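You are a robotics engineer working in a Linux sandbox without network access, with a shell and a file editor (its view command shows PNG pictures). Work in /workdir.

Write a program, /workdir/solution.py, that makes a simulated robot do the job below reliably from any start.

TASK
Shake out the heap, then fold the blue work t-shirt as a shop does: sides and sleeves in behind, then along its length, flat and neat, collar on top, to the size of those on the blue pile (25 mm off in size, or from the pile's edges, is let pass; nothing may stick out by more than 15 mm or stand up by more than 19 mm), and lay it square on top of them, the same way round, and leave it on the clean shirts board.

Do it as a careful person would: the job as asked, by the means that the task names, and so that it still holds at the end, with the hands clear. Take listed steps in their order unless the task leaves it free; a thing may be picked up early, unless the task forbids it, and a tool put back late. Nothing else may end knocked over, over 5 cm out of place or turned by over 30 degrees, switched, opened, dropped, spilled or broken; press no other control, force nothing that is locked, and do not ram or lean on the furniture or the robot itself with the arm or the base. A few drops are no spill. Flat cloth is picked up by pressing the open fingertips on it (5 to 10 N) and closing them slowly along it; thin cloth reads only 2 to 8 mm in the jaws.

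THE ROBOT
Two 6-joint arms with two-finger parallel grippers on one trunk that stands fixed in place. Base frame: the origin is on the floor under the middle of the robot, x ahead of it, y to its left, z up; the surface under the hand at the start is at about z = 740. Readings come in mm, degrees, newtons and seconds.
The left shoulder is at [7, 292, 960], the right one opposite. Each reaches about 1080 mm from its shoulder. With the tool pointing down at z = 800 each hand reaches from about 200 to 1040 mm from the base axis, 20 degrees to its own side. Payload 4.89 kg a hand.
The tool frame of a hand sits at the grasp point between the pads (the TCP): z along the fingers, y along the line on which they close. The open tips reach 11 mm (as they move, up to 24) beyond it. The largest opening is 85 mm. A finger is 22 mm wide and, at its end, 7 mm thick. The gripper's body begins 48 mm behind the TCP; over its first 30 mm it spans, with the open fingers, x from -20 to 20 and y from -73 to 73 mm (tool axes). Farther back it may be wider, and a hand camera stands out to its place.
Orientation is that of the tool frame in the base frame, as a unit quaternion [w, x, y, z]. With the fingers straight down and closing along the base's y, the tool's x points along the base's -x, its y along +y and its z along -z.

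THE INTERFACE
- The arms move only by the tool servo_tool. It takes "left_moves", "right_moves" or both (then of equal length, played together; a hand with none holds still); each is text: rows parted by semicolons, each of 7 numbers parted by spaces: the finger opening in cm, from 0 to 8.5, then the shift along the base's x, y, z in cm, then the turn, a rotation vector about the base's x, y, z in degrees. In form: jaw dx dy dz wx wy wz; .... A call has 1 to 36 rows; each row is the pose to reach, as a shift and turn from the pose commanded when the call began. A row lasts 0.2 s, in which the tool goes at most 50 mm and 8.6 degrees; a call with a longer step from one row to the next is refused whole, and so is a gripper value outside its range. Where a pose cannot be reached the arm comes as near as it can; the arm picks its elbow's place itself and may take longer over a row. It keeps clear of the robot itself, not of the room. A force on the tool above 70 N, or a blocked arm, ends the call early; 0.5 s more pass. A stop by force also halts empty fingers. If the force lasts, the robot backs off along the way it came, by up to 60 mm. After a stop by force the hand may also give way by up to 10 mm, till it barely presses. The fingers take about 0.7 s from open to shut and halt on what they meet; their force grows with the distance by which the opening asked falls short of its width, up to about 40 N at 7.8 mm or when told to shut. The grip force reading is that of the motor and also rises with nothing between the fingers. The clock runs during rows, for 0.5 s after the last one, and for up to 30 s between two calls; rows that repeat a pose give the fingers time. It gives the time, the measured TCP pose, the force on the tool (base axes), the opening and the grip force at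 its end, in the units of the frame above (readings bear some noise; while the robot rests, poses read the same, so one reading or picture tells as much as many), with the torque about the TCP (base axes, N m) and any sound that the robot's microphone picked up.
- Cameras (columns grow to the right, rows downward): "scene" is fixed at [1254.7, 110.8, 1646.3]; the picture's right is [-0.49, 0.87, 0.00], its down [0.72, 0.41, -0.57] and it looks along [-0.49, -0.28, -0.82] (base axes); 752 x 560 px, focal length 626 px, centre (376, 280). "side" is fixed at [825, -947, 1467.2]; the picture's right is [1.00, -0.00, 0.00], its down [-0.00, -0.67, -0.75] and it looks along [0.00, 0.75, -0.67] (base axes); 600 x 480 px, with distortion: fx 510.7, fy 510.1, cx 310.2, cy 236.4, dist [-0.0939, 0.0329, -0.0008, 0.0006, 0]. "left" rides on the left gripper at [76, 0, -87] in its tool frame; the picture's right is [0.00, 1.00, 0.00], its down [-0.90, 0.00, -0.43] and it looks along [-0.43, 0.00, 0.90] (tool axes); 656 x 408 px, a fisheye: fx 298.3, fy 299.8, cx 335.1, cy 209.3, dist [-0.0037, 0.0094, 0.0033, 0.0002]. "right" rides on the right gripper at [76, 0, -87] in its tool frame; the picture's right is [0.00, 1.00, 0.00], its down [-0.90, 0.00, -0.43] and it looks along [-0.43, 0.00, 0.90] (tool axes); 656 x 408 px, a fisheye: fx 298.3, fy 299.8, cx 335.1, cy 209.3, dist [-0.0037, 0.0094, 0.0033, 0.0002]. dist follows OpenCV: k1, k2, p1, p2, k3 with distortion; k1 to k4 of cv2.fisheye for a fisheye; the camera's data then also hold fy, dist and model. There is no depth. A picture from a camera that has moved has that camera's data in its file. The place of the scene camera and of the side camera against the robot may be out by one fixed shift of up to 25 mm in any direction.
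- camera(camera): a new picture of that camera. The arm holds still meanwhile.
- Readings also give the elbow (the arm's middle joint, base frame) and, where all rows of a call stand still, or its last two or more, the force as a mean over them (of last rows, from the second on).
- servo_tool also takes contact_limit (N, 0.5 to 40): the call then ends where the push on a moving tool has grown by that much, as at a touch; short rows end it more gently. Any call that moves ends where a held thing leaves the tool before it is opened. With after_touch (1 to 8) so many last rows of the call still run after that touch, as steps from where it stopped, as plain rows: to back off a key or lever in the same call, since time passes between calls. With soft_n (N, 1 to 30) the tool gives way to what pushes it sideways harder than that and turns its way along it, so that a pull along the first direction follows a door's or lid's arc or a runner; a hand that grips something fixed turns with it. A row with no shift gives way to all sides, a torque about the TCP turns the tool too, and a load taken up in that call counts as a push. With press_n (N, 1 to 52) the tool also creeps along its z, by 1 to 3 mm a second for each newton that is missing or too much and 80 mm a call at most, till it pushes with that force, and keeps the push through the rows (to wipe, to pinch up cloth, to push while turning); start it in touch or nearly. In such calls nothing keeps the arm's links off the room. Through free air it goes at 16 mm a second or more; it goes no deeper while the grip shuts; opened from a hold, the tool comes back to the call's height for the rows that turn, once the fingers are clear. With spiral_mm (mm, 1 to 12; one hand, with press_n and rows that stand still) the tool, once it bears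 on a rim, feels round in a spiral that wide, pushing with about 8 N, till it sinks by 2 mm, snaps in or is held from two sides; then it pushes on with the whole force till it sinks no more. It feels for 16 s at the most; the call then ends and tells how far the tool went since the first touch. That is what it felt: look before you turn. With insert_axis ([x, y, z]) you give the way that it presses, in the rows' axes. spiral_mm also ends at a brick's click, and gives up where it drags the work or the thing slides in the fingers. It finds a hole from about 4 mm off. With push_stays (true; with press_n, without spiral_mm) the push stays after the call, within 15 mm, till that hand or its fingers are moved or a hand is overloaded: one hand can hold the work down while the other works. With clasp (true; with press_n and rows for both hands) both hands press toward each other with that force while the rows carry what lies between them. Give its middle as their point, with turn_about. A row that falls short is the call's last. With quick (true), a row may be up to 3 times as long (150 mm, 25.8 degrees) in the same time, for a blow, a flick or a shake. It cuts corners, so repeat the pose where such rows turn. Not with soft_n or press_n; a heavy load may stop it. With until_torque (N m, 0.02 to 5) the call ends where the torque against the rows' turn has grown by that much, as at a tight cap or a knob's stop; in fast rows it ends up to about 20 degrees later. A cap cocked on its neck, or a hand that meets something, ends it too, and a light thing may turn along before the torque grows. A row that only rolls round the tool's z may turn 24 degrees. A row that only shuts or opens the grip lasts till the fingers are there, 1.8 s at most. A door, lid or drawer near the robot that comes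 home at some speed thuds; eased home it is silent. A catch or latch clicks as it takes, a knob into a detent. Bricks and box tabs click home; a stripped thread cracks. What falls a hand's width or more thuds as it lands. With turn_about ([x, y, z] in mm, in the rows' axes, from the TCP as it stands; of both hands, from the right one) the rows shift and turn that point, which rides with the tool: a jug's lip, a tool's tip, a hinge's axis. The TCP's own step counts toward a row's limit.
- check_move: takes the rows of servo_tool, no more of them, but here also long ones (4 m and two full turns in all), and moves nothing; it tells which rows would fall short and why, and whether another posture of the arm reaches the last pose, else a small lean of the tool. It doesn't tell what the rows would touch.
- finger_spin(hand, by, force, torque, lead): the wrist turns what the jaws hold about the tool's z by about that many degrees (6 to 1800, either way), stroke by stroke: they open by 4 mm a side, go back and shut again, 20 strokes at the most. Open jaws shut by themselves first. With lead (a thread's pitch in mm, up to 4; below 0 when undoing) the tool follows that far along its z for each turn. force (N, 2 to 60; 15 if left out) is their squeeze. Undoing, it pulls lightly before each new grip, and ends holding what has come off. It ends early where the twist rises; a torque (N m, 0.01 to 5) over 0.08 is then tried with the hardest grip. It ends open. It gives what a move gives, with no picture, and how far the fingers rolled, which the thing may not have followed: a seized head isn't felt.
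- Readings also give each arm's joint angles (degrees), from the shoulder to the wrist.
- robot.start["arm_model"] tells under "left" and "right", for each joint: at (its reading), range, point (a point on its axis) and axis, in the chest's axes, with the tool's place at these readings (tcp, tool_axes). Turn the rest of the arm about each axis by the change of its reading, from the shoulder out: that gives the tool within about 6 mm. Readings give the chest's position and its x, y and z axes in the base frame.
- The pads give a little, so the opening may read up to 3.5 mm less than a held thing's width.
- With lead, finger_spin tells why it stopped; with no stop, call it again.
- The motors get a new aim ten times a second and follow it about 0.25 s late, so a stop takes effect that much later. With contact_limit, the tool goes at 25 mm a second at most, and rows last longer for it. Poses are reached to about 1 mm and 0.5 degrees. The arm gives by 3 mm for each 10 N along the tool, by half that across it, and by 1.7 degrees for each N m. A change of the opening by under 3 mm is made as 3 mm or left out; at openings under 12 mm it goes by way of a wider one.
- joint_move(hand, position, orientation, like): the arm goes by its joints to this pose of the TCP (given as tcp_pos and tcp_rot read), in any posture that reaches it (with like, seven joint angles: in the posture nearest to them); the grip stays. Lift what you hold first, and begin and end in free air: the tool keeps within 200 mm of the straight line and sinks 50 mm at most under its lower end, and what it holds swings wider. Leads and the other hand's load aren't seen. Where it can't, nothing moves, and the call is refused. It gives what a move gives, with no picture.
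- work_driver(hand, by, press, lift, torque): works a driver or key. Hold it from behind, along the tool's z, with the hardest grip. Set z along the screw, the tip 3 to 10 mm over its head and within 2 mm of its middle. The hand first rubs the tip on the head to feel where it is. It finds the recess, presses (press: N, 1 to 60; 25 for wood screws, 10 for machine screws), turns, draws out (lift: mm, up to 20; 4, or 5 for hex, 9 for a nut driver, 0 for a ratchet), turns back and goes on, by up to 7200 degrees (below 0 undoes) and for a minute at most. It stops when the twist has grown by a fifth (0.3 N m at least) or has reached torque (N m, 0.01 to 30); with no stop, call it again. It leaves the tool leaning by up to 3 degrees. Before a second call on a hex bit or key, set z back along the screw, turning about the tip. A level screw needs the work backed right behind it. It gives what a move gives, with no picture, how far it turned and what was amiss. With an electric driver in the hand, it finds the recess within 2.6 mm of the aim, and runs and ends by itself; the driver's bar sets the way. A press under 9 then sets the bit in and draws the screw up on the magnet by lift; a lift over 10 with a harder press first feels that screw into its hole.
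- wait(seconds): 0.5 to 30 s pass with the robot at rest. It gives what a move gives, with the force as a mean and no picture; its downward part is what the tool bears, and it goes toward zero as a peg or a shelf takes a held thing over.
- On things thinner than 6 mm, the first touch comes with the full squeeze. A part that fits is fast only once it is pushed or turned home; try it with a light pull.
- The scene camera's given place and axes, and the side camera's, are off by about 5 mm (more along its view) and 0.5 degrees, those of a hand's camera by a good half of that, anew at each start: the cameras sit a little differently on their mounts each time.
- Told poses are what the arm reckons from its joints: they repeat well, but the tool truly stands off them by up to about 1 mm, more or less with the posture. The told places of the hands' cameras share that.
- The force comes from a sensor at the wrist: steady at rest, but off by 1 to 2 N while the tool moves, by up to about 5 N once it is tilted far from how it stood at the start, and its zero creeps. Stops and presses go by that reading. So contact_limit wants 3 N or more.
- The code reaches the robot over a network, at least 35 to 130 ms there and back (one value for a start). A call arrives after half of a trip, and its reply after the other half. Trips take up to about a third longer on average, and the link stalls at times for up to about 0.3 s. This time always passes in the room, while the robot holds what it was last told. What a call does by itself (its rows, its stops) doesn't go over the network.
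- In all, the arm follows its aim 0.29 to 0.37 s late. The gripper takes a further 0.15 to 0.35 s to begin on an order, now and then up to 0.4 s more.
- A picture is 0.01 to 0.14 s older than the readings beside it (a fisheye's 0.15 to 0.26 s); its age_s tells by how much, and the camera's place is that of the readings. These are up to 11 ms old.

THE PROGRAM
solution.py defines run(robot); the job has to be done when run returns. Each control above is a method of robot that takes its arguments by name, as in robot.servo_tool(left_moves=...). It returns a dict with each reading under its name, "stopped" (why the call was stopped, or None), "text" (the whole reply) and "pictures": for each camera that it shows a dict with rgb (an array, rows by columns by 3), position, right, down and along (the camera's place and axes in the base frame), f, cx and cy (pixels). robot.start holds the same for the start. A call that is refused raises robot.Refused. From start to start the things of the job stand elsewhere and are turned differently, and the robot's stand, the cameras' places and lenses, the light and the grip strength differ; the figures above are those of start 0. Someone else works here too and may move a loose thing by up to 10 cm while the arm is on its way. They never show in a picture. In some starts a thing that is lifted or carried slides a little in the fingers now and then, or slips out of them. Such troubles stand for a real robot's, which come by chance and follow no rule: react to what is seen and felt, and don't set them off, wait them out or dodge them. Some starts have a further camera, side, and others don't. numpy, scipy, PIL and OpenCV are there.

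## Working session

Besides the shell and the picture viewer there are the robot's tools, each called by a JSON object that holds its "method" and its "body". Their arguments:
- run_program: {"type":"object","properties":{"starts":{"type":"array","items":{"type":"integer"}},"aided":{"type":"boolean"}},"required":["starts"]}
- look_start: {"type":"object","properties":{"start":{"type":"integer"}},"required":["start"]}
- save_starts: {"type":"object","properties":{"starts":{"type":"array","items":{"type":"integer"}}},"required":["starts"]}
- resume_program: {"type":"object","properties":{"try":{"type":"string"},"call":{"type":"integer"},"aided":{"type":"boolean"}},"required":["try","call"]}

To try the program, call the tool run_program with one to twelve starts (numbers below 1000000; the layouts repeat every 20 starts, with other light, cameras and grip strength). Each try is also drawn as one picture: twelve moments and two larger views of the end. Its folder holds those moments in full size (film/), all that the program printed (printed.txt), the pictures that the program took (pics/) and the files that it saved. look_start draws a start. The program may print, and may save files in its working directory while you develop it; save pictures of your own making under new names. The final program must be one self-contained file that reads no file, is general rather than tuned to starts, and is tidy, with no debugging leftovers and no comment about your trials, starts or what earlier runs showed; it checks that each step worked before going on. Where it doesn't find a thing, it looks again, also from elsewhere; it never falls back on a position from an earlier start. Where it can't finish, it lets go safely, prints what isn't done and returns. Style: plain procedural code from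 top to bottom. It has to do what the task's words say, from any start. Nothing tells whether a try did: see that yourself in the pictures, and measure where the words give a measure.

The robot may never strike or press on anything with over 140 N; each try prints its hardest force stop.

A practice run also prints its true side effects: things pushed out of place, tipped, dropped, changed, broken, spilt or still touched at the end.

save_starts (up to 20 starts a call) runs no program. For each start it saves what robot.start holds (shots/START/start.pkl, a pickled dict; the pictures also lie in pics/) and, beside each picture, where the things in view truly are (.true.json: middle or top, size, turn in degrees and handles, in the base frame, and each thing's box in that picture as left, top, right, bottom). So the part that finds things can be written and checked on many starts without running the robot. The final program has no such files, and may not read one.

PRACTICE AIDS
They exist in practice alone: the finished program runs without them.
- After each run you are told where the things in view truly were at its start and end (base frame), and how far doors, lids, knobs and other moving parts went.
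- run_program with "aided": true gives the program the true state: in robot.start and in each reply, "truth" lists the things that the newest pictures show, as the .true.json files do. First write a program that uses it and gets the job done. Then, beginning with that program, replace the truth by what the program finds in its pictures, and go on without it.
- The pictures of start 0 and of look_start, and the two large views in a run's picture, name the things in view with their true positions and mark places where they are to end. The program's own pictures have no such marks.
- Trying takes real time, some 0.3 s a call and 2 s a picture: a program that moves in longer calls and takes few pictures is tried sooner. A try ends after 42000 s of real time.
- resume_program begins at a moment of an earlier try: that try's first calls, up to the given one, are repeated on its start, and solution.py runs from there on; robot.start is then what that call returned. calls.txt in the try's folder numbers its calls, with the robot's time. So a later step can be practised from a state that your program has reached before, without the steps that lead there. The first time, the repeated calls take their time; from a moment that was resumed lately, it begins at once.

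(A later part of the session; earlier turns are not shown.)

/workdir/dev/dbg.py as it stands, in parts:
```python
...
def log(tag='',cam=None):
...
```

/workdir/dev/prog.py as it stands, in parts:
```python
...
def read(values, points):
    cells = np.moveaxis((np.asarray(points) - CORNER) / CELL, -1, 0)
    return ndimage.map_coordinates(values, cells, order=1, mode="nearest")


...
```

```bash
cd /workdir; cat dev/dbg.py; cat dev/mk.sh dev/x12.py; cat dev/fin2.py; python3 dev/fin2.py 016
```

```text
# ---- development helpers
import time, traceback, os
IDS={0: (556, 70, 587), 1: (554, 85, 508), 2: (601, 135, 620), 3: (548, 121, 538), 4: (550, 106, 518), 5: (589, 113, 600), 6: (553, 97, 572), 7: (550, 106, 518), 8: (538, 156, 585), 9: (650, 181, 572), 10: (592, 139, 568), 11: (549, 111, 548), 12: (605, 155, 549), 13: (556, 73, 569), 14: (549, 115, 664), 15: (541, 148, 538), 16: (540, 153, 517), 17: (557, 63, 504), 18: (576, 174, 699), 19: (554, 86, 647)}
VAR={}; D=SimpleNamespace(n=0,im=None,k=0,file=None,limit=1e9,tr=None)
class Enough(BaseException): pass
def begin(robot):
    D.t0=time.time(); D.file=open('log.txt','w'); D.cpu=time.process_time()
    name=os.path.basename(os.getcwd()); D.start=int(name.split('start')[1]) if 'start' in name else 0
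    VAR.update(variant(D.start)); note(name,VAR,time.strftime('%H:%M:%S'))
def note(*a): print('     ',*a,file=D.file,flush=True)
def log(tag='',cam=None):
    import inspect
    D.n+=1; r={**S.last,**(cam or {})}; who='>'.join(f.function for f in inspect.stack(0)[2:5][::-1] if f.function not in('run','work','<listcomp>','<module>','send'))
    extra=[l for l in r['text'].split('\n') if not l.startswith(('t:','left_','right_','chest','left joints','right joints','truth'))] if 'photo' not in str(tag) else []
    if cam: print(f"{D.n:3d} {tag}",file=D.file,flush=True)
    else: print(f"{D.n:3d} [{time.time()-D.t0:5.0f}s t={r['t']:.1f}] {who} {tag or ''}", *(f"{h[0]}:{np.round(here(h)[:6]).astype(int).tolist()} F{np.round(r[h+'_wrist_force'],1).tolist()} w{r[h+'_width']} g{r[h+'_finger_force']:.0f}".replace(', ',',') for h in HANDS),*extra,file=D.file,flush=True)
    t=r.get('truth') or []; t=t['things'] if isinstance(t,dict) else t
    for x in t:
        if 'own_corners' in x and 'photo' in str(tag): note('   T',str(np.array(x['own_corners']+[x['neck']]).astype(int).tolist()).replace(', ',','),x['lies_open'],x['top_z'],np.array(x['centre']).astype(int).tolist(),np.array(x.get('corners',[0])).astype(int).tolist())
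    pl=[(x.get('centre') or x.get('top'))+[x['yaw']] for x in t if 'own_corners' not in x and 'yaw' in x]
    if pl and 'photo' in str(tag) and pl!=getattr(D,'pl',0): D.pl=pl; note('   P',str(np.array(pl).round().astype(int).tolist()).replace(', ',','))
    if r['t']>VAR.get('limit',1e9) or time.time()-D.t0>VAR.get('real',1e9): raise Enough()
def peek(*cams):
    for c in cams:
        if c in S.robot.start['pictures'] or c!='side':
            try: log('photo '+c,S.robot.camera(camera=c))
            except S.robot.Refused: pass
def show(tone,patch):
    D.k+=1; D.name=f'map{D.k:02d}_{D.n:03d}.png'; D.im=np.ascontiguousarray(np.clip(tone[...,::-1]*160,0,255).astype(np.uint8))
    cv2.drawContours(D.im,cv2.findContours(np.uint8(patch),cv2.RETR_EXTERNAL,cv2.CHAIN_APPROX_NONE)[0],-1,(0,255,255),1); mark()
def glance(tone,found):
    D.k+=1; im=np.ascontiguousarray(np.clip(tone[...,::-1]**.6*220,0,255).astype(np.uint8))
    for f in found: cv2.drawContours(im,cv2.findContours(np.uint8(f),cv2.RETR_EXTERNAL,cv2.CHAIN_APPROX_NONE)[0],-1,(0,255,255),1)
    D.side=im[::-1,::-1]; cv2.imwrite(f'tip{D.k:02d}_{D.n:03d}.png',D.side)
def chart(H):
    D.k+=1; m=np.nanmedian(H); im=cv2.applyColorMap(np.uint8(np.clip((np.nan_to_num(H)-m+20)/45,0,1)*255),cv2.COLORMAP_TURBO); im[np.isnan(H)]=0
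    cv2.imwrite(f'high{D.k:02d}_{D.n:03d}.png',im[::-1,::-1])
def mark(*pts,size=3):
    if D.im is None: return
    for p in pts: cv2.circle(D.im,tuple(int(round(v)) for v in ((p-CORNER)/CELL)[::-1]),size,(0,0,255),-1)
    cv2.imwrite(D.name,D.im[::-1,::-1])
def fault(name):
    if VAR.get('fault')==name: VAR.pop('fault'); raise Setback('forced '+name)
D.shakes=0; plain_shake=shake
def shake(hands,depth):
    D.shakes+=1
    for h in VAR.get('drop',{}).get(D.shakes,()): work_jaws({h:[60]*6}); work_jaws({h:[0]*5})
    plain_shake(hands,depth)
def variant(k): return {}
work=run
def run(robot):
    try: work(robot)
    except Enough: note('time limit')
    except Exception: note(traceback.format_exc()); print(traceback.format_exc()[-300:])
    note('end',time.strftime('%H:%M:%S'),'cpu',round(time.process_time()-D.cpu,1))
#!/bin/sh
# mk.sh [extra.py]: development build of solution.py
cd /workdir; cat dev/prog.py dev/dbg.py $1 > solution.py
def variant(k):
    return dict(real=3.7*3600,**{280:dict(drop={4:['left']}),282:dict(drop={5:['right']}),283:dict(drop={2:['left']}),
     284:dict(fault='strip'),290:dict(fault='stack'),291:dict(drop={3:['right']})}.get(k,{}))
"""fin2.py RUN: true final geometry from aided logs, with the last overhead map and height chart"""
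import sys,re,glob,json,cv2,numpy as np
def ax(a): a=np.radians(a); return np.array([[np.cos(a),-np.sin(a)],[np.sin(a),np.cos(a)]])
tiles=[]
for d in sorted(glob.glob(f'/workdir/runs/{sys.argv[1]}_*')):
    txt=open(d+'/log.txt').read()
    if ' own [[' not in txt: continue
    head,tail=txt.rsplit(' own [[',1)
    P=[json.loads(p) for p in re.findall(r' P (\S+)',head)]; top=[p for q in P for p in q if p[2]==778][-1]; mid=np.array(top[:2],float); yaw=top[3]+90
    T=re.findall(r' T (\S+) (\S+) (\S+) (\[.*?\]) (.*)',head)[-1]; C=(np.array(json.loads(T[4]))[:,:2]-mid)@ax(yaw); O=np.array(json.loads(T[0])); own=(O[:,:2]-mid)@ax(yaw)
    Tend=re.findall(r' T (\S+) (\S+) (\S+) ',txt)[-1]
    print(d[-3:],'top',T[2],Tend[2],'corners',C.round().astype(int).tolist(),'own',np.c_[own,O[:,2]].round().astype(int).tolist())
    print('     ',tail.split('\n')[0][4:],'|',[ (h.split()[-1].strip('].'),h.split()[1]) for h in re.findall(r'stack heights \[([^\]]*)\]',head)],re.findall(r'\] rim (\S+)',head)[-1],re.findall(r'pat \[([^\]]*)\]',head))
    n=int(re.findall(r'(\d+) photo right',head)[-1]); f=glob.glob(d+f'/map*_{n:03d}.png')[0]
    im=cv2.imread(f)[::-1,::-1]; along,across=np.meshgrid(np.arange(225,-226,-1.),np.arange(185,-186,-1.),indexing='ij')
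    pl=(mid+np.dstack([along,across])@ax(yaw).T-(480,-760))/2.5
    t=cv2.remap(np.ascontiguousarray(im),np.float32(pl[...,1]),np.float32(pl[...,0]),cv2.INTER_CUBIC)
    cv2.rectangle(t,(185-143,225-186),(185+143,225+186),(0,255,0),1)
    for p in C: cv2.circle(t,(int(185-p[1]),int(225-p[0])),3,(0,0,255),-1)
    for p in own: cv2.circle(t,(int(185-p[1]),int(225-p[0])),3,(255,255,255),-1)
    hi=cv2.resize(cv2.imread([h for h in sorted(glob.glob(d+'/high*.png'))][-1]),(371,451))
    t=np.vstack([t,hi]).copy(); cv2.putText(t,f'{d[-3:]} top {T[2]}',(3,18),0,.7,(0,0,255),2); tiles.append(cv2.resize(t,None,fx=.75,fy=.75,interpolation=cv2.INTER_AREA))
tiles+=[np.zeros_like(tiles[0])]*(-len(tiles)%6)
cv2.imwrite('/workdir/v/a.png',np.vstack([np.hstack(tiles[i:i+6]) for i in range(0,len(tiles),6)]))
280 top 821.0 821.0 corners [[158, 116], [-176, 117], [-179, -128], [163, -161]] own [[120, 42, 795], [115, -10, 798], [54, 68, 799], [75, -67, 803], [175, -56, 790]]
      rim [-183. -156.] [191. 135.] outline [-3.4 -7.3 -0.8] | [('85', '71.'), ('83', '71.'), ('83', '71.'), ('81', '71.')] 35.0 ['-109.  -17.', '-56.  49.', '-121.  -74.']
281 top 821.0 821.0 corners [[168, 131], [-173, 136], [-176, -135], [174, -134]] own [[101, 33, 795], [117, -32, 797], [47, 51, 797], [84, -63, 808], [185, -26, 790]]
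      rim [-188. -143.] [195. 142.] outline [-4.8 -0.2  0.2] | [('81', '67.'), ('77', '67.')] 31.0 ['-107.  132.']
282 top 827.0 827.0 corners [[157, 130], [-175, 139], [-176, -143], [143, -158]] own [[119, 52, 795], [99, -68, 808], [38, 30, 793], [54, -73, 804], [173, -17, 790]]
      rim [-182. -154.] [184. 149.] outline [-1.6 -4.9 -0.5] | [('94', '76.'), ('92', '74.'), ('88', '76.'), ('88', '74.')] 40.0 ['-117.  -44.', '-120.   99.', '-96. -77.']
283 top 829.0 829.0 corners [[153, 138], [-188, 127], [-187, -138], [171, -109]] own [[97, 28, 796], [100, -23, 799], [35, 51, 797], [59, -64, 810], [169, -9, 790]]
      rim [-190. -141.] [179. 142.] outline [-10.   -0.6   1.5] | [('87', '75.')] 41.0 []
284 top 822.0 821.0 corners [[148, 147], [-178, 136], [-180, -129], [169, -118]] own [[104, 33, 796], [109, -22, 797], [45, 74, 801], [69, -58, 815], [170, -8, 790]]
      rim [-188. -137.] [182. 148.] outline [-6.4  4.2  1.1] | [('81', '69.'), ('77', '69.')] 33.0 ['-129.   89.']
285 top 823.0 823.0 corners [[159, 127], [-182, 127], [-167, -145], [140, -155]] own [[119, 60, 795], [135, -63, 799], [44, 33, 793], [65, -77, 807], [180, -17, 790]]
      rim [-183. -152.] [186. 139.] outline [-4.3 -2.5 -0.9] | [('81', '63.'), ('75', '63.')] 29.0 ['-112.   60.']
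287 top 824.0 824.0 corners [[151, 116], [-178, 126], [-180, -139], [165, -135]] own [[111, 62, 794], [118, -61, 798], [38, 28, 795], [58, -86, 812], [167, -40, 790]]
      rim [-188. -160.] [181. 134.] outline [ -9.1 -10.8  -0.9] | [('93', '77.'), ('87', '75.'), ('85', '75.')] 39.0 ['-131.   45.', '-31. 105.']
288 top 821.0 821.0 corners [[152, 135], [-183, 125], [-170, -137], [178, -113]] own [[101, 51, 795], [117, -33, 797], [42, 52, 797], [72, -68, 812], [173, -18, 790]]
      rim [-187. -137.] [188. 142.] outline [-5.4  2.   0.9] | [('87', '75.'), ('83', '73.'), ('81', '73.')] 35.0 ['-116.   86.', '-19. 121.']
290 top 828.0 1396.0 corners [[154, 137], [-176, 138], [-173, -138], [166, -143]] own [[102, 31, 795], [119, -24, 798], [62, 52, 799], [71, -45, 811], [174, -21, 790]]
      rim [-187. -147.] [184. 141.] outline [-7.3 -2.  -0.6] | [('91', '73.'), ('87', '71.'), ('85', '71.'), ('85', '71.')] 37.0 ['-113.  104.', '-116.  102.', '-101.  114.']
291 top 823.0 823.0 corners [[154, 138], [-180, 128], [-172, -140], [168, -128]] own [[114, 65, 794], [123, -39, 797], [57, 40, 793], [64, -35, 813], [173, -9, 790]]
      rim [-184. -146.] [184. 146.] outline [-2.  -1.8 -0.1] | [('81', '67.'), ('83', '67.'), ('81', '67.'), ('79', '67.')] 31.0 ['-35. 123.', '-107.  129.', '-85. 119.']
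295 top 825.0 825.0 corners [[151, 144], [-185, 134], [-180, -135], [163, -114]] own [[106, 58, 794], [103, -31, 807], [44, 57, 803], [58, -62, 812], [170, -1, 790]]
      rim [-189. -138.] [183. 151.] outline [-9.1  5.7  1. ] | [('91', '77.'), ('87', '77.')] 41.0 ['-183.  113.']
299 top 831.0 831.0 corners [[158, 135], [-178, 129], [-178, -131], [166, -116]] own [[105, 25, 794], [114, -25, 798], [58, 58, 801], [68, -54, 808], [175, -11, 790]]
      rim [-193. -140.] [187. 140.] outline [-11.1  -0.8   0.4] | [('97', '77.'), ('89', '77.')] 43.0 ['-116.  102.']
```

```bash
cd /workdir; cat dev/mont.py | head -20; python3 dev/mont.py v/a.png 3 608 0 runs/016_start290/map27_187.png runs/016_start290/map33* runs/016_start290/map36* runs/016_start290/map39* runs/016_start290/map42* runs/016_start290/map45* runs/016_start290/map48* runs/016_start290/map10* runs/016_start290/map11*; grep -E "^ +T " runs/016_start290/log.txt | awk '{print $2,$3,$4}' | tail -45 | uniq | cut -c1-130
```

```text
import sys,cv2,numpy as np,glob
def mont(files,out,cols=4,w=450,rot=False):
    ims=[]
    for f in files:
        im=cv2.imread(f) if isinstance(f,str) else f
        if rot: im=np.ascontiguousarray(np.rot90(im,rot))
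        im=cv2.resize(im,(w,int(im.shape[0]*w/im.shape[1])),interpolation=cv2.INTER_AREA)
        if isinstance(f,str): cv2.putText(im,f.replace('runs/','').replace('pics/','').replace('film/','').replace('.png','').replace('_start','s'),(3,12),0,.42,(0,0,255),1)
        ims.append(im)
    H=max(i.shape[0] for i in ims); ims=[np.pad(i,((0,H-i.shape[0]),(0,0),(0,0))) for i in ims]
    while len(ims)%cols: ims.append(ims[0]*0)
    cv2.imwrite(out,np.vstack([np.hstack(ims[k:k+cols]) for k in range(0,len(ims),cols)]))
if __name__=='__main__':
    mont(sys.argv[5:],sys.argv[1],int(sys.argv[2]),int(sys.argv[3]),int(sys.argv[4]))
[[690,-64,795],[746,-54,798],[664,-101,799],[761,-104,811],[750,1,790]] 0.3 828.0
[[726,231,744],[838,350,741],[841,240,755],[749,204,748],[804,292,765]] 0.18 877.0
[[635,13,1035],[724,53,1032],[695,101,1153],[604,117,1158],[658,175,1194]] 0.11 1495.0
[[636,12,1054],[725,53,1052],[697,100,1173],[605,116,1177],[659,174,1213]] 0.11 1514.0
[[637,11,1054],[725,53,1052],[696,100,1172],[605,115,1177],[659,174,1213]] 0.11 1514.0
[[641,11,1054],[731,53,1052],[700,101,1173],[611,120,1177],[664,176,1214]] 0.11 1514.0
[[662,-111,1678],[709,-70,1448],[668,-157,1081],[578,-126,1150],[578,-121,1088]] 0.07 1718.0
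[[662,-111,1678],[709,-69,1448],[669,-156,1081],[578,-126,1150],[578,-120,1088]] 0.07 1718.0
[[662,-111,1678],[713,-78,1448],[667,-169,1082],[580,-126,1150],[581,-122,1087]] 0.07 1718.0
[[599,-62,1326],[599,-21,1078],[597,483,1054],[571,339,1004],[557,497,1247]] 0.19 1419.0
[[1058,-69,772],[824,-30,742],[766,465,755],[707,342,741],[936,497,751]] 0.43 843.0
[[673,-152,1354],[669,-122,1620],[623,-24,1123],[629,-134,993],[690,-32,970]] 0.09 1689.0
[[673,-153,1355],[669,-122,1620],[622,-26,1123],[629,-135,993],[689,-33,970]] 0.09 1689.0
[[673,-152,1354],[670,-122,1620],[623,-25,1123],[630,-134,993],[691,-33,970]] 0.09 1689.0
[[598,27,1009],[597,-64,1253],[618,415,1266],[584,540,1038],[591,583,1327]] 0.22 1361.0
[[743,4,745],[995,-75,747],[1003,420,775],[735,510,743],[1028,588,749]] 0.53 795.0
[[629,91,1619],[618,120,1344],[647,33,978],[623,177,1104],[667,113,1008]] 0.08 1686.0
[[629,91,1619],[618,120,1344],[645,33,979],[624,177,1104],[667,113,1009]] 0.08 1686.0
[[629,88,1619],[622,114,1343],[686,61,977],[620,173,1104],[684,122,1010]] 0.09 1686.0
[[577,516,1279],[577,335,1078],[584,-104,1390],[566,122,996],[583,-71,1330]] 0.18 1402.0
[[987,512,744],[803,333,742],[1022,-114,815],[735,125,750],[1043,-73,772]] 0.42 830.0
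[[598,79,1347],[627,79,1610],[696,62,1128],[696,165,995],[617,5,977]] 0.1 1691.0
[[597,81,1347],[627,80,1610],[695,62,1128],[695,165,995],[616,5,977]] 0.1 1691.0
[[604,78,1345],[629,79,1610],[703,66,1129],[697,165,996],[634,14,979]] 0.1 1691.0
[[590,417,1010],[584,530,1248],[592,45,1228],[601,-72,1059],[584,-107,1377]] 0.22 1383.0
[[720,409,742],[947,537,749],[971,39,751],[837,-76,744],[1028,-114,804]] 0.55 818.0
[[678,112,1605],[685,99,1362],[727,151,1005],[631,94,1121],[563,-2,1058]] 0.08 1693.0
[[678,111,1605],[685,98,1362],[728,150,1005],[631,93,1121],[565,-4,1058]] 0.09 1693.0
[[677,117,1606],[693,113,1363],[748,178,1011],[646,114,1121],[606,40,1049]] 0.08 1693.0
[[587,516,1251],[586,391,1024],[627,-103,1123],[568,36,1093],[562,-62,1335]] 0.19 1405.0
[[950,527,744],[745,382,742],[902,-108,741],[834,44,741],[1001,-82,764]] 0.49 834.0
[[661,109,1368],[650,89,1604],[700,79,1124],[754,82,1008],[606,82,975]] 0.1 1692.0
[[661,110,1368],[649,90,1604],[699,79,1124],[753,82,1008],[605,84,975]] 0.1 1692.0
[[662,110,1368],[650,90,1604],[703,80,1124],[763,89,1009],[610,85,975]] 0.11 1692.0
[[579,454,1011],[589,541,1243],[547,72,1040],[596,-52,1037],[589,-102,1338]] 0.2 1362.0
[[722,445,742],[939,551,749],[783,72,744],[809,-55,745],[1053,-103,774]] 0.54 801.0
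[[661,126,1605],[670,146,1369],[735,110,996],[641,84,1113],[659,-6,1045]] 0.09 1688.0
[[661,126,1604],[670,146,1369],[735,109,996],[641,84,1113],[658,-7,1045]] 0.09 1688.0
[[660,126,1604],[668,148,1369],[749,124,998],[653,91,1112],[678,-1,1044]] 0.09 1688.0
[[593,531,1238],[604,406,1039],[616,-76,1096],[592,110,1031],[570,-52,1315]] 0.21 1396.0
```

View /workdir/v/a.png

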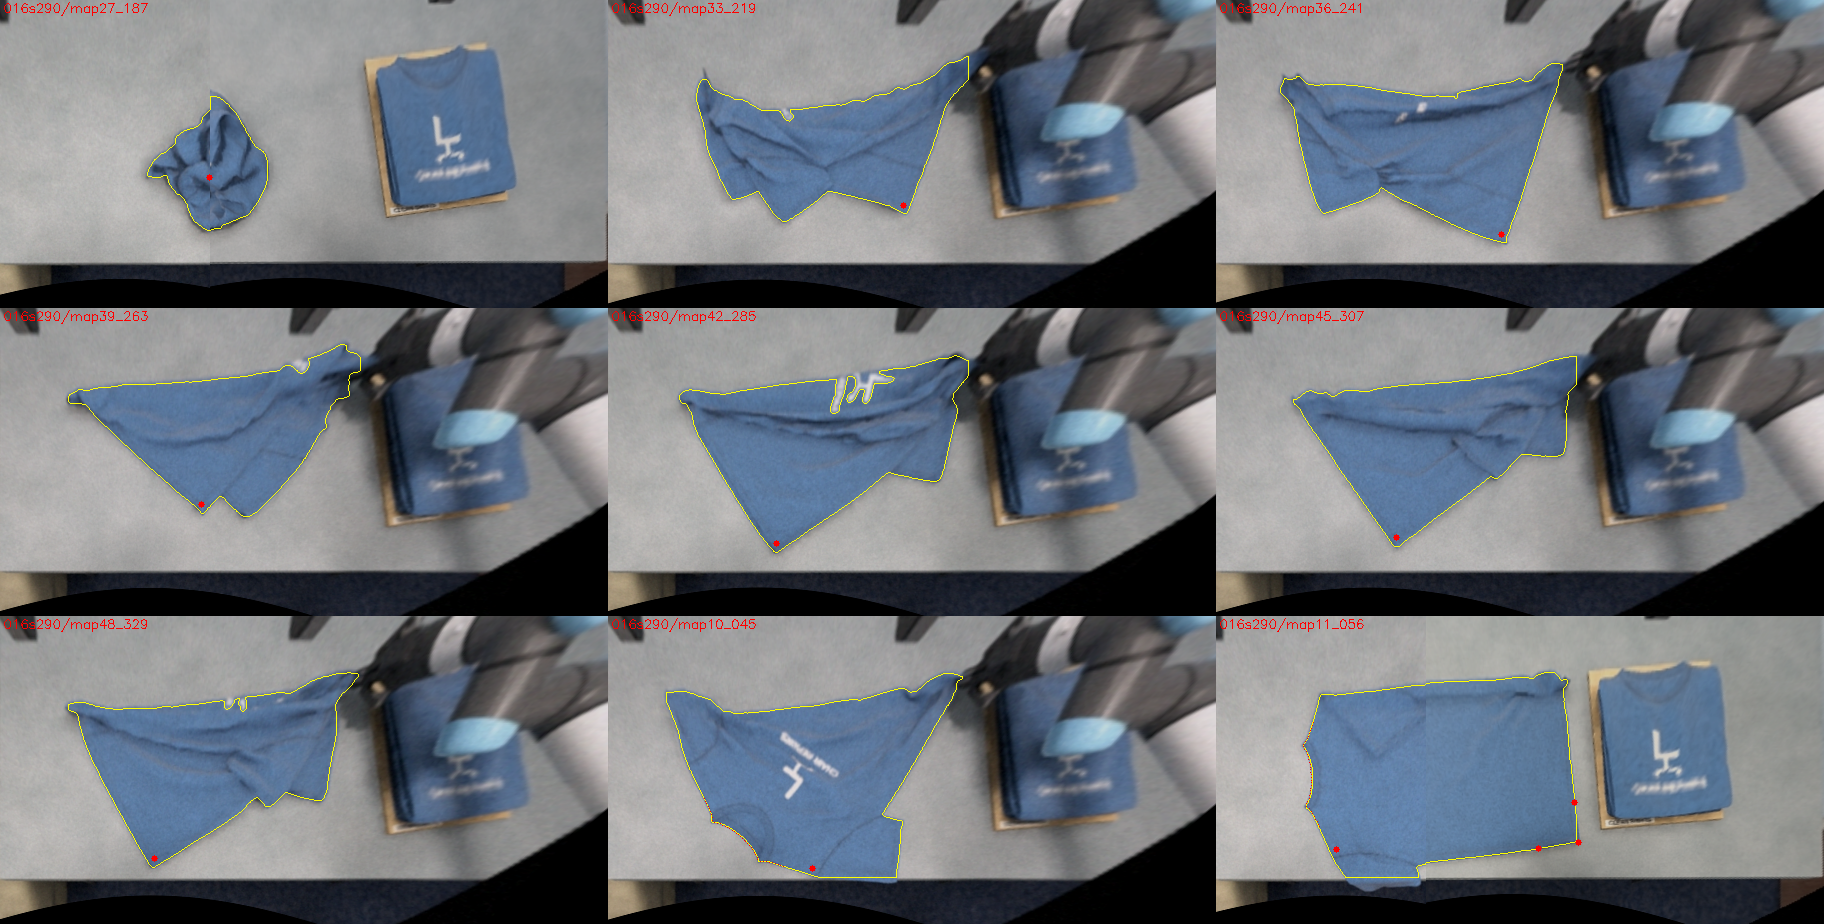

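```bash
cd /workdir; python3 dev/fin2.py 016 >/dev/null; grep -E "^ +T " runs/016_start280/log.txt | awk '$3>0.75{print $2,$3,$4}' | uniq | tail -3; for s in 280 281 287 295; do grep -E "strip near|g span|hem corner" runs/016_start$s/log.txt | tail -3 | cut -c1-520; done
```

```text
[[1087,-113,762],[662,-127,751],[575,407,645],[891,399,753],[853,536,742]] 0.82 773.0
[[635,-113,752],[1051,-104,759],[892,433,748],[574,413,666],[863,556,742]] 0.85 769.0
[[686,-121,750],[1021,-106,757],[879,431,748],[574,419,676],[847,558,742]] 0.79 830.0
      hem corner [ 638. -112.] [ 642. -115.] hem 0 side 95 from collar 716 flaw 6
      g span 622
      strip near [-135, -135, -134, -133, -133, -132, -132, -131, -129, -127, -128, -126, -127, -126, -126, -127, -128, -129, -129, -128, -126, -127, -128, -128, -127, -128, -128, -127, -127, -126, -127, -127, -126, -127, -127, -126, -126, -127, -128, -129] far [137, 136, 136, 135, 134, 135, 134, 134, 133, 134, 134, 133, 134, 134, 133, 132, 131, 136, 135, 137, 136, 138, 137, 136, 137, 137, 136, 136, 135, 134, 133, 132, 132, 131, 130, 129, 128, 127, 124, 123] length 686 axis -96.5
      hem corner [ 645. -128.] [ 645. -126.] hem 4 side 93 from collar 719 flaw 5
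      g span 617
      strip near [-142, -143, -141, -140, -140, -139, -137, -135, -136, -134, -132, -133, -133, -132, -133, -133, -134, -135, -135, -134, -134, -133, -133, -134, -132, -133, -131, -129, -130, -129, -126, -127, -128, -126, -127, -125, -126, -126, -125, -125] far [135, 139, 144, 143, 142, 141, 140, 140, 139, 141, 140, 140, 141, 140, 140, 139, 141, 140, 140, 139, 140, 139, 137, 138, 137, 137, 136, 135, 135, 134, 133, 133, 132, 131, 128, 127, 126, 123, 125, 129] length 677 axis -96.8
      hem corner [618. -78.] [611. -76.] hem -4 side 83 from collar 711 flaw 8
      g span 607
      strip near [-141, -141, -140, -138, -137, -136, -134, -134, -132, -130, -131, -129, -126, -127, -127, -128, -128, -126, -126, -124, -120, -120, -120, -120, -121, -119, -117, -115, -115, -116, -116, -118, -119, -119, -119, -118, -118, -118, -118, -117] far [144, 146, 146, 148, 148, 147, 147, 147, 146, 148, 148, 150, 149, 149, 149, 148, 148, 150, 152, 151, 149, 148, 145, 143, 142, 139, 136, 135, 133, 130, 129, 127, 128, 128, 128, 127, 129, 127, 128, 131] length 688 axis -98.0
      hem corner [ 650. -122.] [ 644. -121.] hem 4 side 92 from collar 726 flaw 1
      g span 613
      strip near [-140, -142, -141, -139, -139, -137, -137, -135, -135, -133, -133, -131, -131, -129, -130, -130, -131, -131, -131, -132, -136, -137, -137, -137, -136, -136, -135, -134, -134, -133, -130, -131, -129, -129, -127, -126, -125, -123, -123, -121] far [144, 146, 145, 145, 145, 144, 146, 146, 143, 145, 145, 145, 146, 147, 148, 148, 148, 150, 145, 144, 144, 144, 143, 143, 142, 142, 141, 141, 139, 138, 138, 137, 135, 137, 136, 136, 136, 135, 133, 133] length 692 axis -98.3
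```

View /workdir/v/a.png

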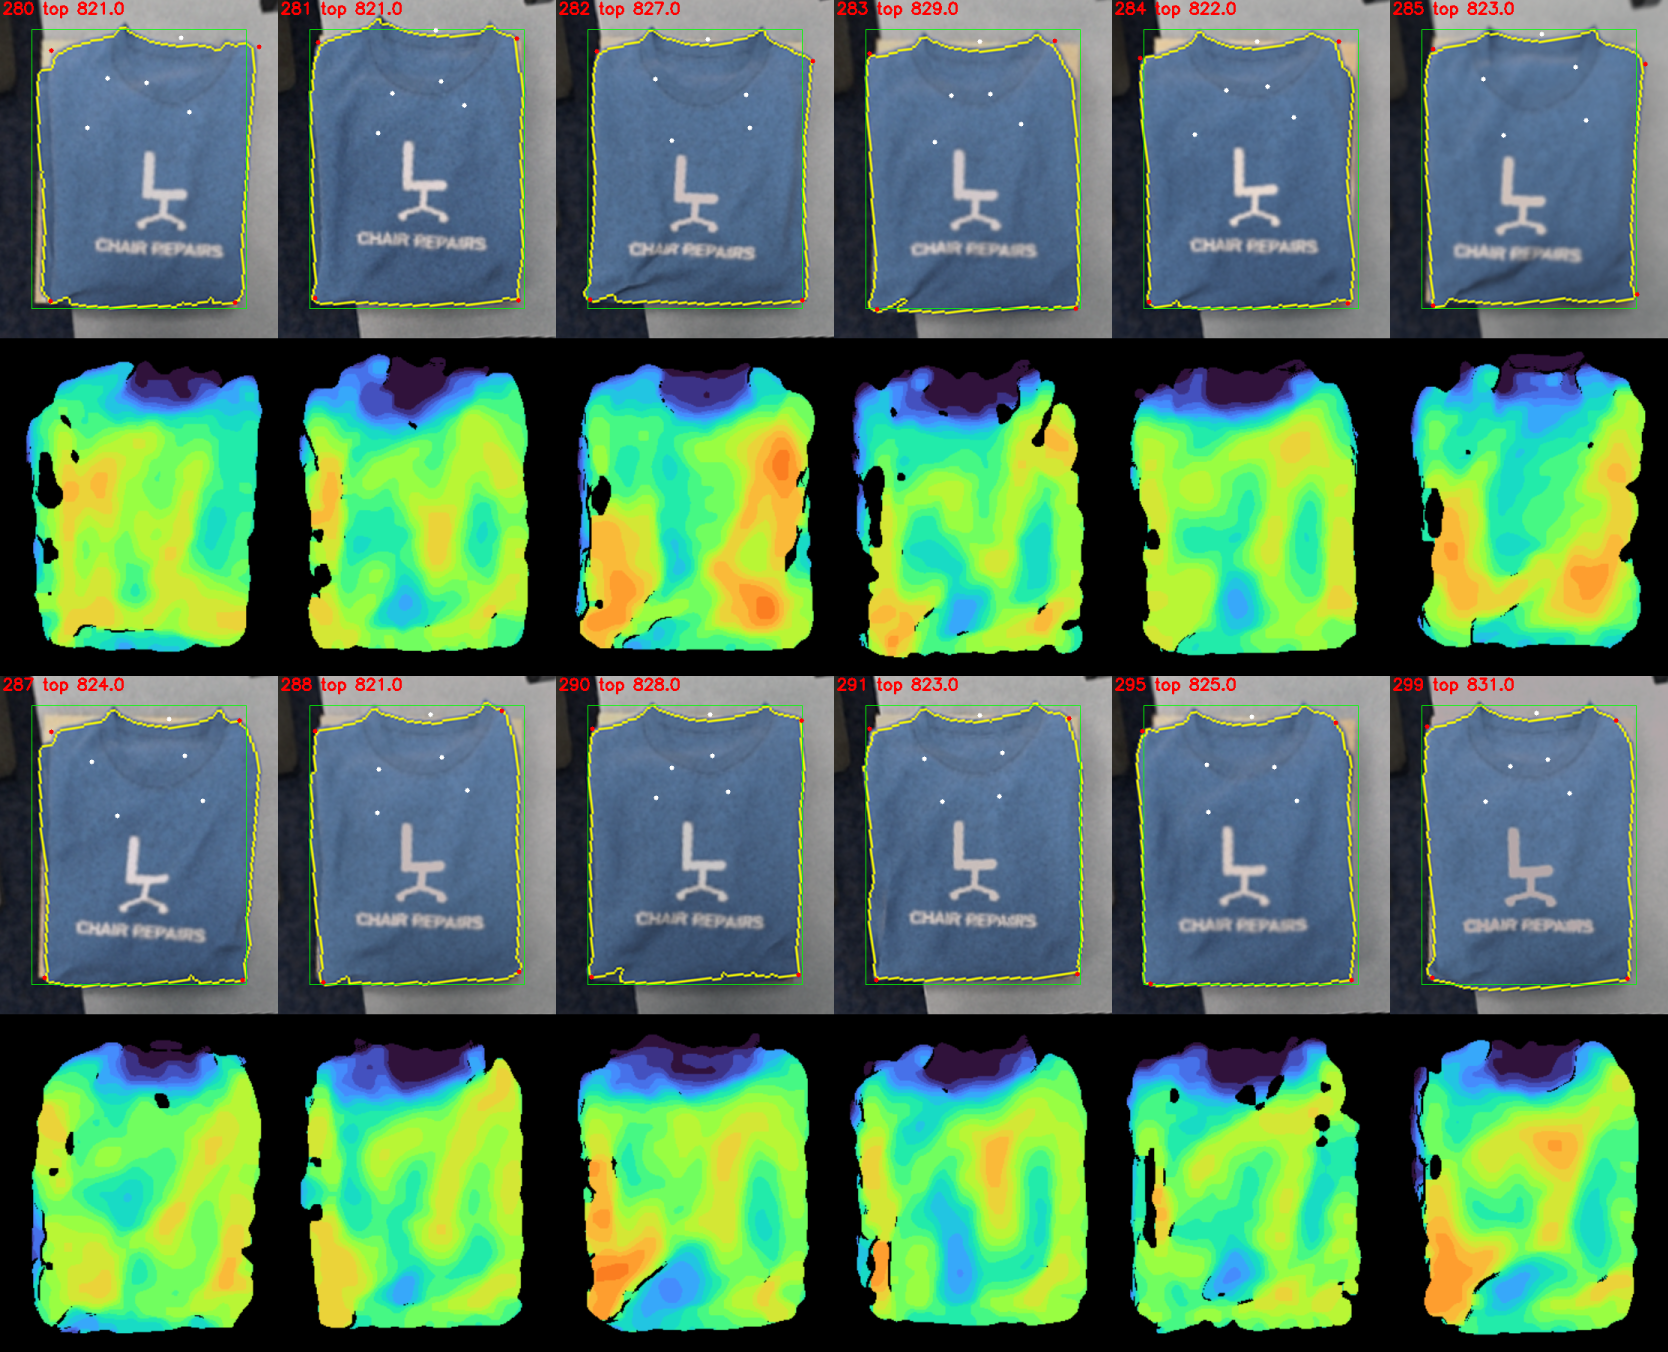

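```bash
cd /workdir; grep -n "half + \|half - \|half)" dev/prog*.py | cut -c1-170 | head -20; python3 - <<'E'
import re,glob,json,numpy as np
for d in sorted(glob.glob('runs/01[56]_*')):
    txt=open(d+'/log.txt').read()
    if 'stack heights' not in txt: continue
    parts=txt.split('stack heights')
    tops=[re.findall(r' T (\S+) (\S+) (\S+) ',p)[-1][2] for p in parts[:-1]]
    O=np.array(json.loads(re.findall(r' T (\S+) ',parts[-2])[-1]))
    P=[json.loads(p) for p in re.findall(r' P (\S+)',parts[0])]; top=[p for q in P for p in q if p[2]==778][-1]; a=np.radians(top[3]+90); A=np.array([[np.cos(a),-np.sin(a)],[np.sin(a),np.cos(a)]])
    T=re.findall(r' T (\S+) (\S+) (\S+) (\[.*?\]) (.*)',parts[0])[-1]; C=(np.array(json.loads(T[4]))[:,:2]-top[:2])@A; own=(O[:,:2]-top[:2])@A
    ce=C[C[:,0]>0][:,1]
    print(d[5:],tops,'neck off',round(own[4,1]-ce.mean()),'widths',round(np.ptp(ce)),round(np.ptp(C[C[:,0]<0][:,1])),re.findall(r'g span (\d+)',txt)[-1], re.findall(r'pat \[([^\]]*)\]',txt))
E
```

```text
18:## shirt geometry (fitted): hem 475, length 650 from collar chord; (lateral,down): neck pt (78,0), shoulder seam (208,65), sleeve tip (372,177), cuff low (288,293), armpit (225,265). truth sleeve corner is 30 mm in from tip.
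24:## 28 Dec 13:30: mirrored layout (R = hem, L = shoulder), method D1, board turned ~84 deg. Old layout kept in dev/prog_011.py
dev/prog.py:867:        hem = corner.place + (HALF_HEM - half + TAPER / 2) * corner.hem + 18 * corner.side
dev/prog.py:868:        return shoulder_grip(patch, collar, half + 8) or shoulder, (hem, azimuth(left_of(corner.hem)))
dev/prog_011.py:715:            return (shoulder_grip(patch, collar, half), azimuth(collar[1])), (
dev/prog_011.py:716:                corner.place + (HALF_HEM - half) * corner.hem + 18 * corner.side,
dev/prog_013.py:709:            return (shoulder_grip(patch, collar, half), azimuth(collar[1])), (
dev/prog_013.py:710:                corner.place + (HALF_HEM - half + VAR.get("taper", TAPER) / 2) * corner.hem + 18 * corner.side,
dev/prog_014.py:776:        hem = corner.place + (HALF_HEM - half + TAPER / 2) * corner.hem + 18 * corner.side
dev/prog_014.py:777:        return shoulder_grip(patch, collar, half + 8) or shoulder, (hem, azimuth(left_of(corner.hem)))
dev/prog_015.py:845:        hem = corner.place + (HALF_HEM - half + TAPER / 2) * corner.hem + 18 * corner.side
dev/prog_015.py:846:        return shoulder_grip(patch, collar, half + 8) or shoulder, (hem, azimuth(left_of(corner.hem)))
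dev/prog_016.py:867:        hem = corner.place + (HALF_HEM - half + TAPER / 2) * corner.hem + 18 * corner.side
dev/prog_016.py:868:        return shoulder_grip(patch, collar, half + 8) or shoulder, (hem, azimuth(left_of(corner.hem)))
015_start263 ['830.0', '822.0', '823.0', '824.0'] neck off -14 widths 263 270 609 ['-144.   94.', '-134.   88.', '-137.   72.']
015_start264 ['825.0', '825.0', '824.0', '822.0'] neck off -20 widths 266 269 618 ['-75. 111.', '-136.   94.', '-48. 118.']
015_start268 ['827.0', '827.0', '823.0', '823.0'] neck off -9 widths 281 254 591 [' 46. -35.', '-119.  -86.', '-21. 108.']
015_start269 ['834.0', '825.0'] neck off 3 widths 281 262 604 ['-106.   36.']
015_start271 ['827.0', '824.0'] neck off -12 widths 267 265 614 [' 16. -27.']
015_start272 ['824.0', '821.0'] neck off -14 widths 262 277 619 ['-181.  105.']
015_start273 ['828.0', '825.0'] neck off -12 widths 270 264 622 ['-146.  117.']
015_start274 ['824.0', '824.0', '824.0', '824.0'] neck off -10 widths 281 274 616 ['-139.   84.', '-133.   87.', '-138.   75.']
015_start276 ['828.0', '824.0', '822.0', '825.0'] neck off -18 widths 254 274 616 [' 20. -32.', ' 11. -26.', ' -1. -20.']
015_start277 ['822.0'] neck off -15 widths 279 263 621 []
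016_start280 ['826.0', '823.0', '823.0', '821.0'] neck off -34 widths 277 244 622 ['-109.  -17.', '-56.  49.', '-121.  -74.']
016_start281 ['822.0', '821.0'] neck off -25 widths 265 271 617 ['-107.  132.']
016_start282 ['831.0', '830.0', '826.0', '827.0'] neck off -3 widths 288 281 603 ['-117.  -44.', '-120.   99.', '-96. -77.']
016_start283 ['829.0'] neck off -24 widths 247 265 608 []
016_start284 ['824.0', '822.0'] neck off -23 widths 265 264 622 ['-129.   89.']
016_start285 ['828.0', '823.0'] neck off -3 widths 282 271 591 ['-112.   60.']
016_start287 ['830.0', '824.0', '824.0'] neck off -31 widths 251 264 607 ['-131.   45.', '-31. 105.']
016_start288 ['825.0', '823.0', '821.0'] neck off -29 widths 248 261 605 ['-116.   86.', '-19. 121.']
016_start290 ['829.0', '827.0', '827.0', '828.0'] neck off -18 widths 280 275 619 ['-113.  104.', '-116.  102.', '-101.  114.']
016_start291 ['827.0', '826.0', '825.0', '823.0'] neck off -14 widths 265 266 611 ['-35. 123.', '-107.  129.', '-85. 119.']
016_start295 ['827.0', '825.0'] neck off -17 widths 258 268 613 ['-183.  113.']
016_start299 ['834.0', '831.0'] neck off -20 widths 251 260 622 ['-116.  102.']
```

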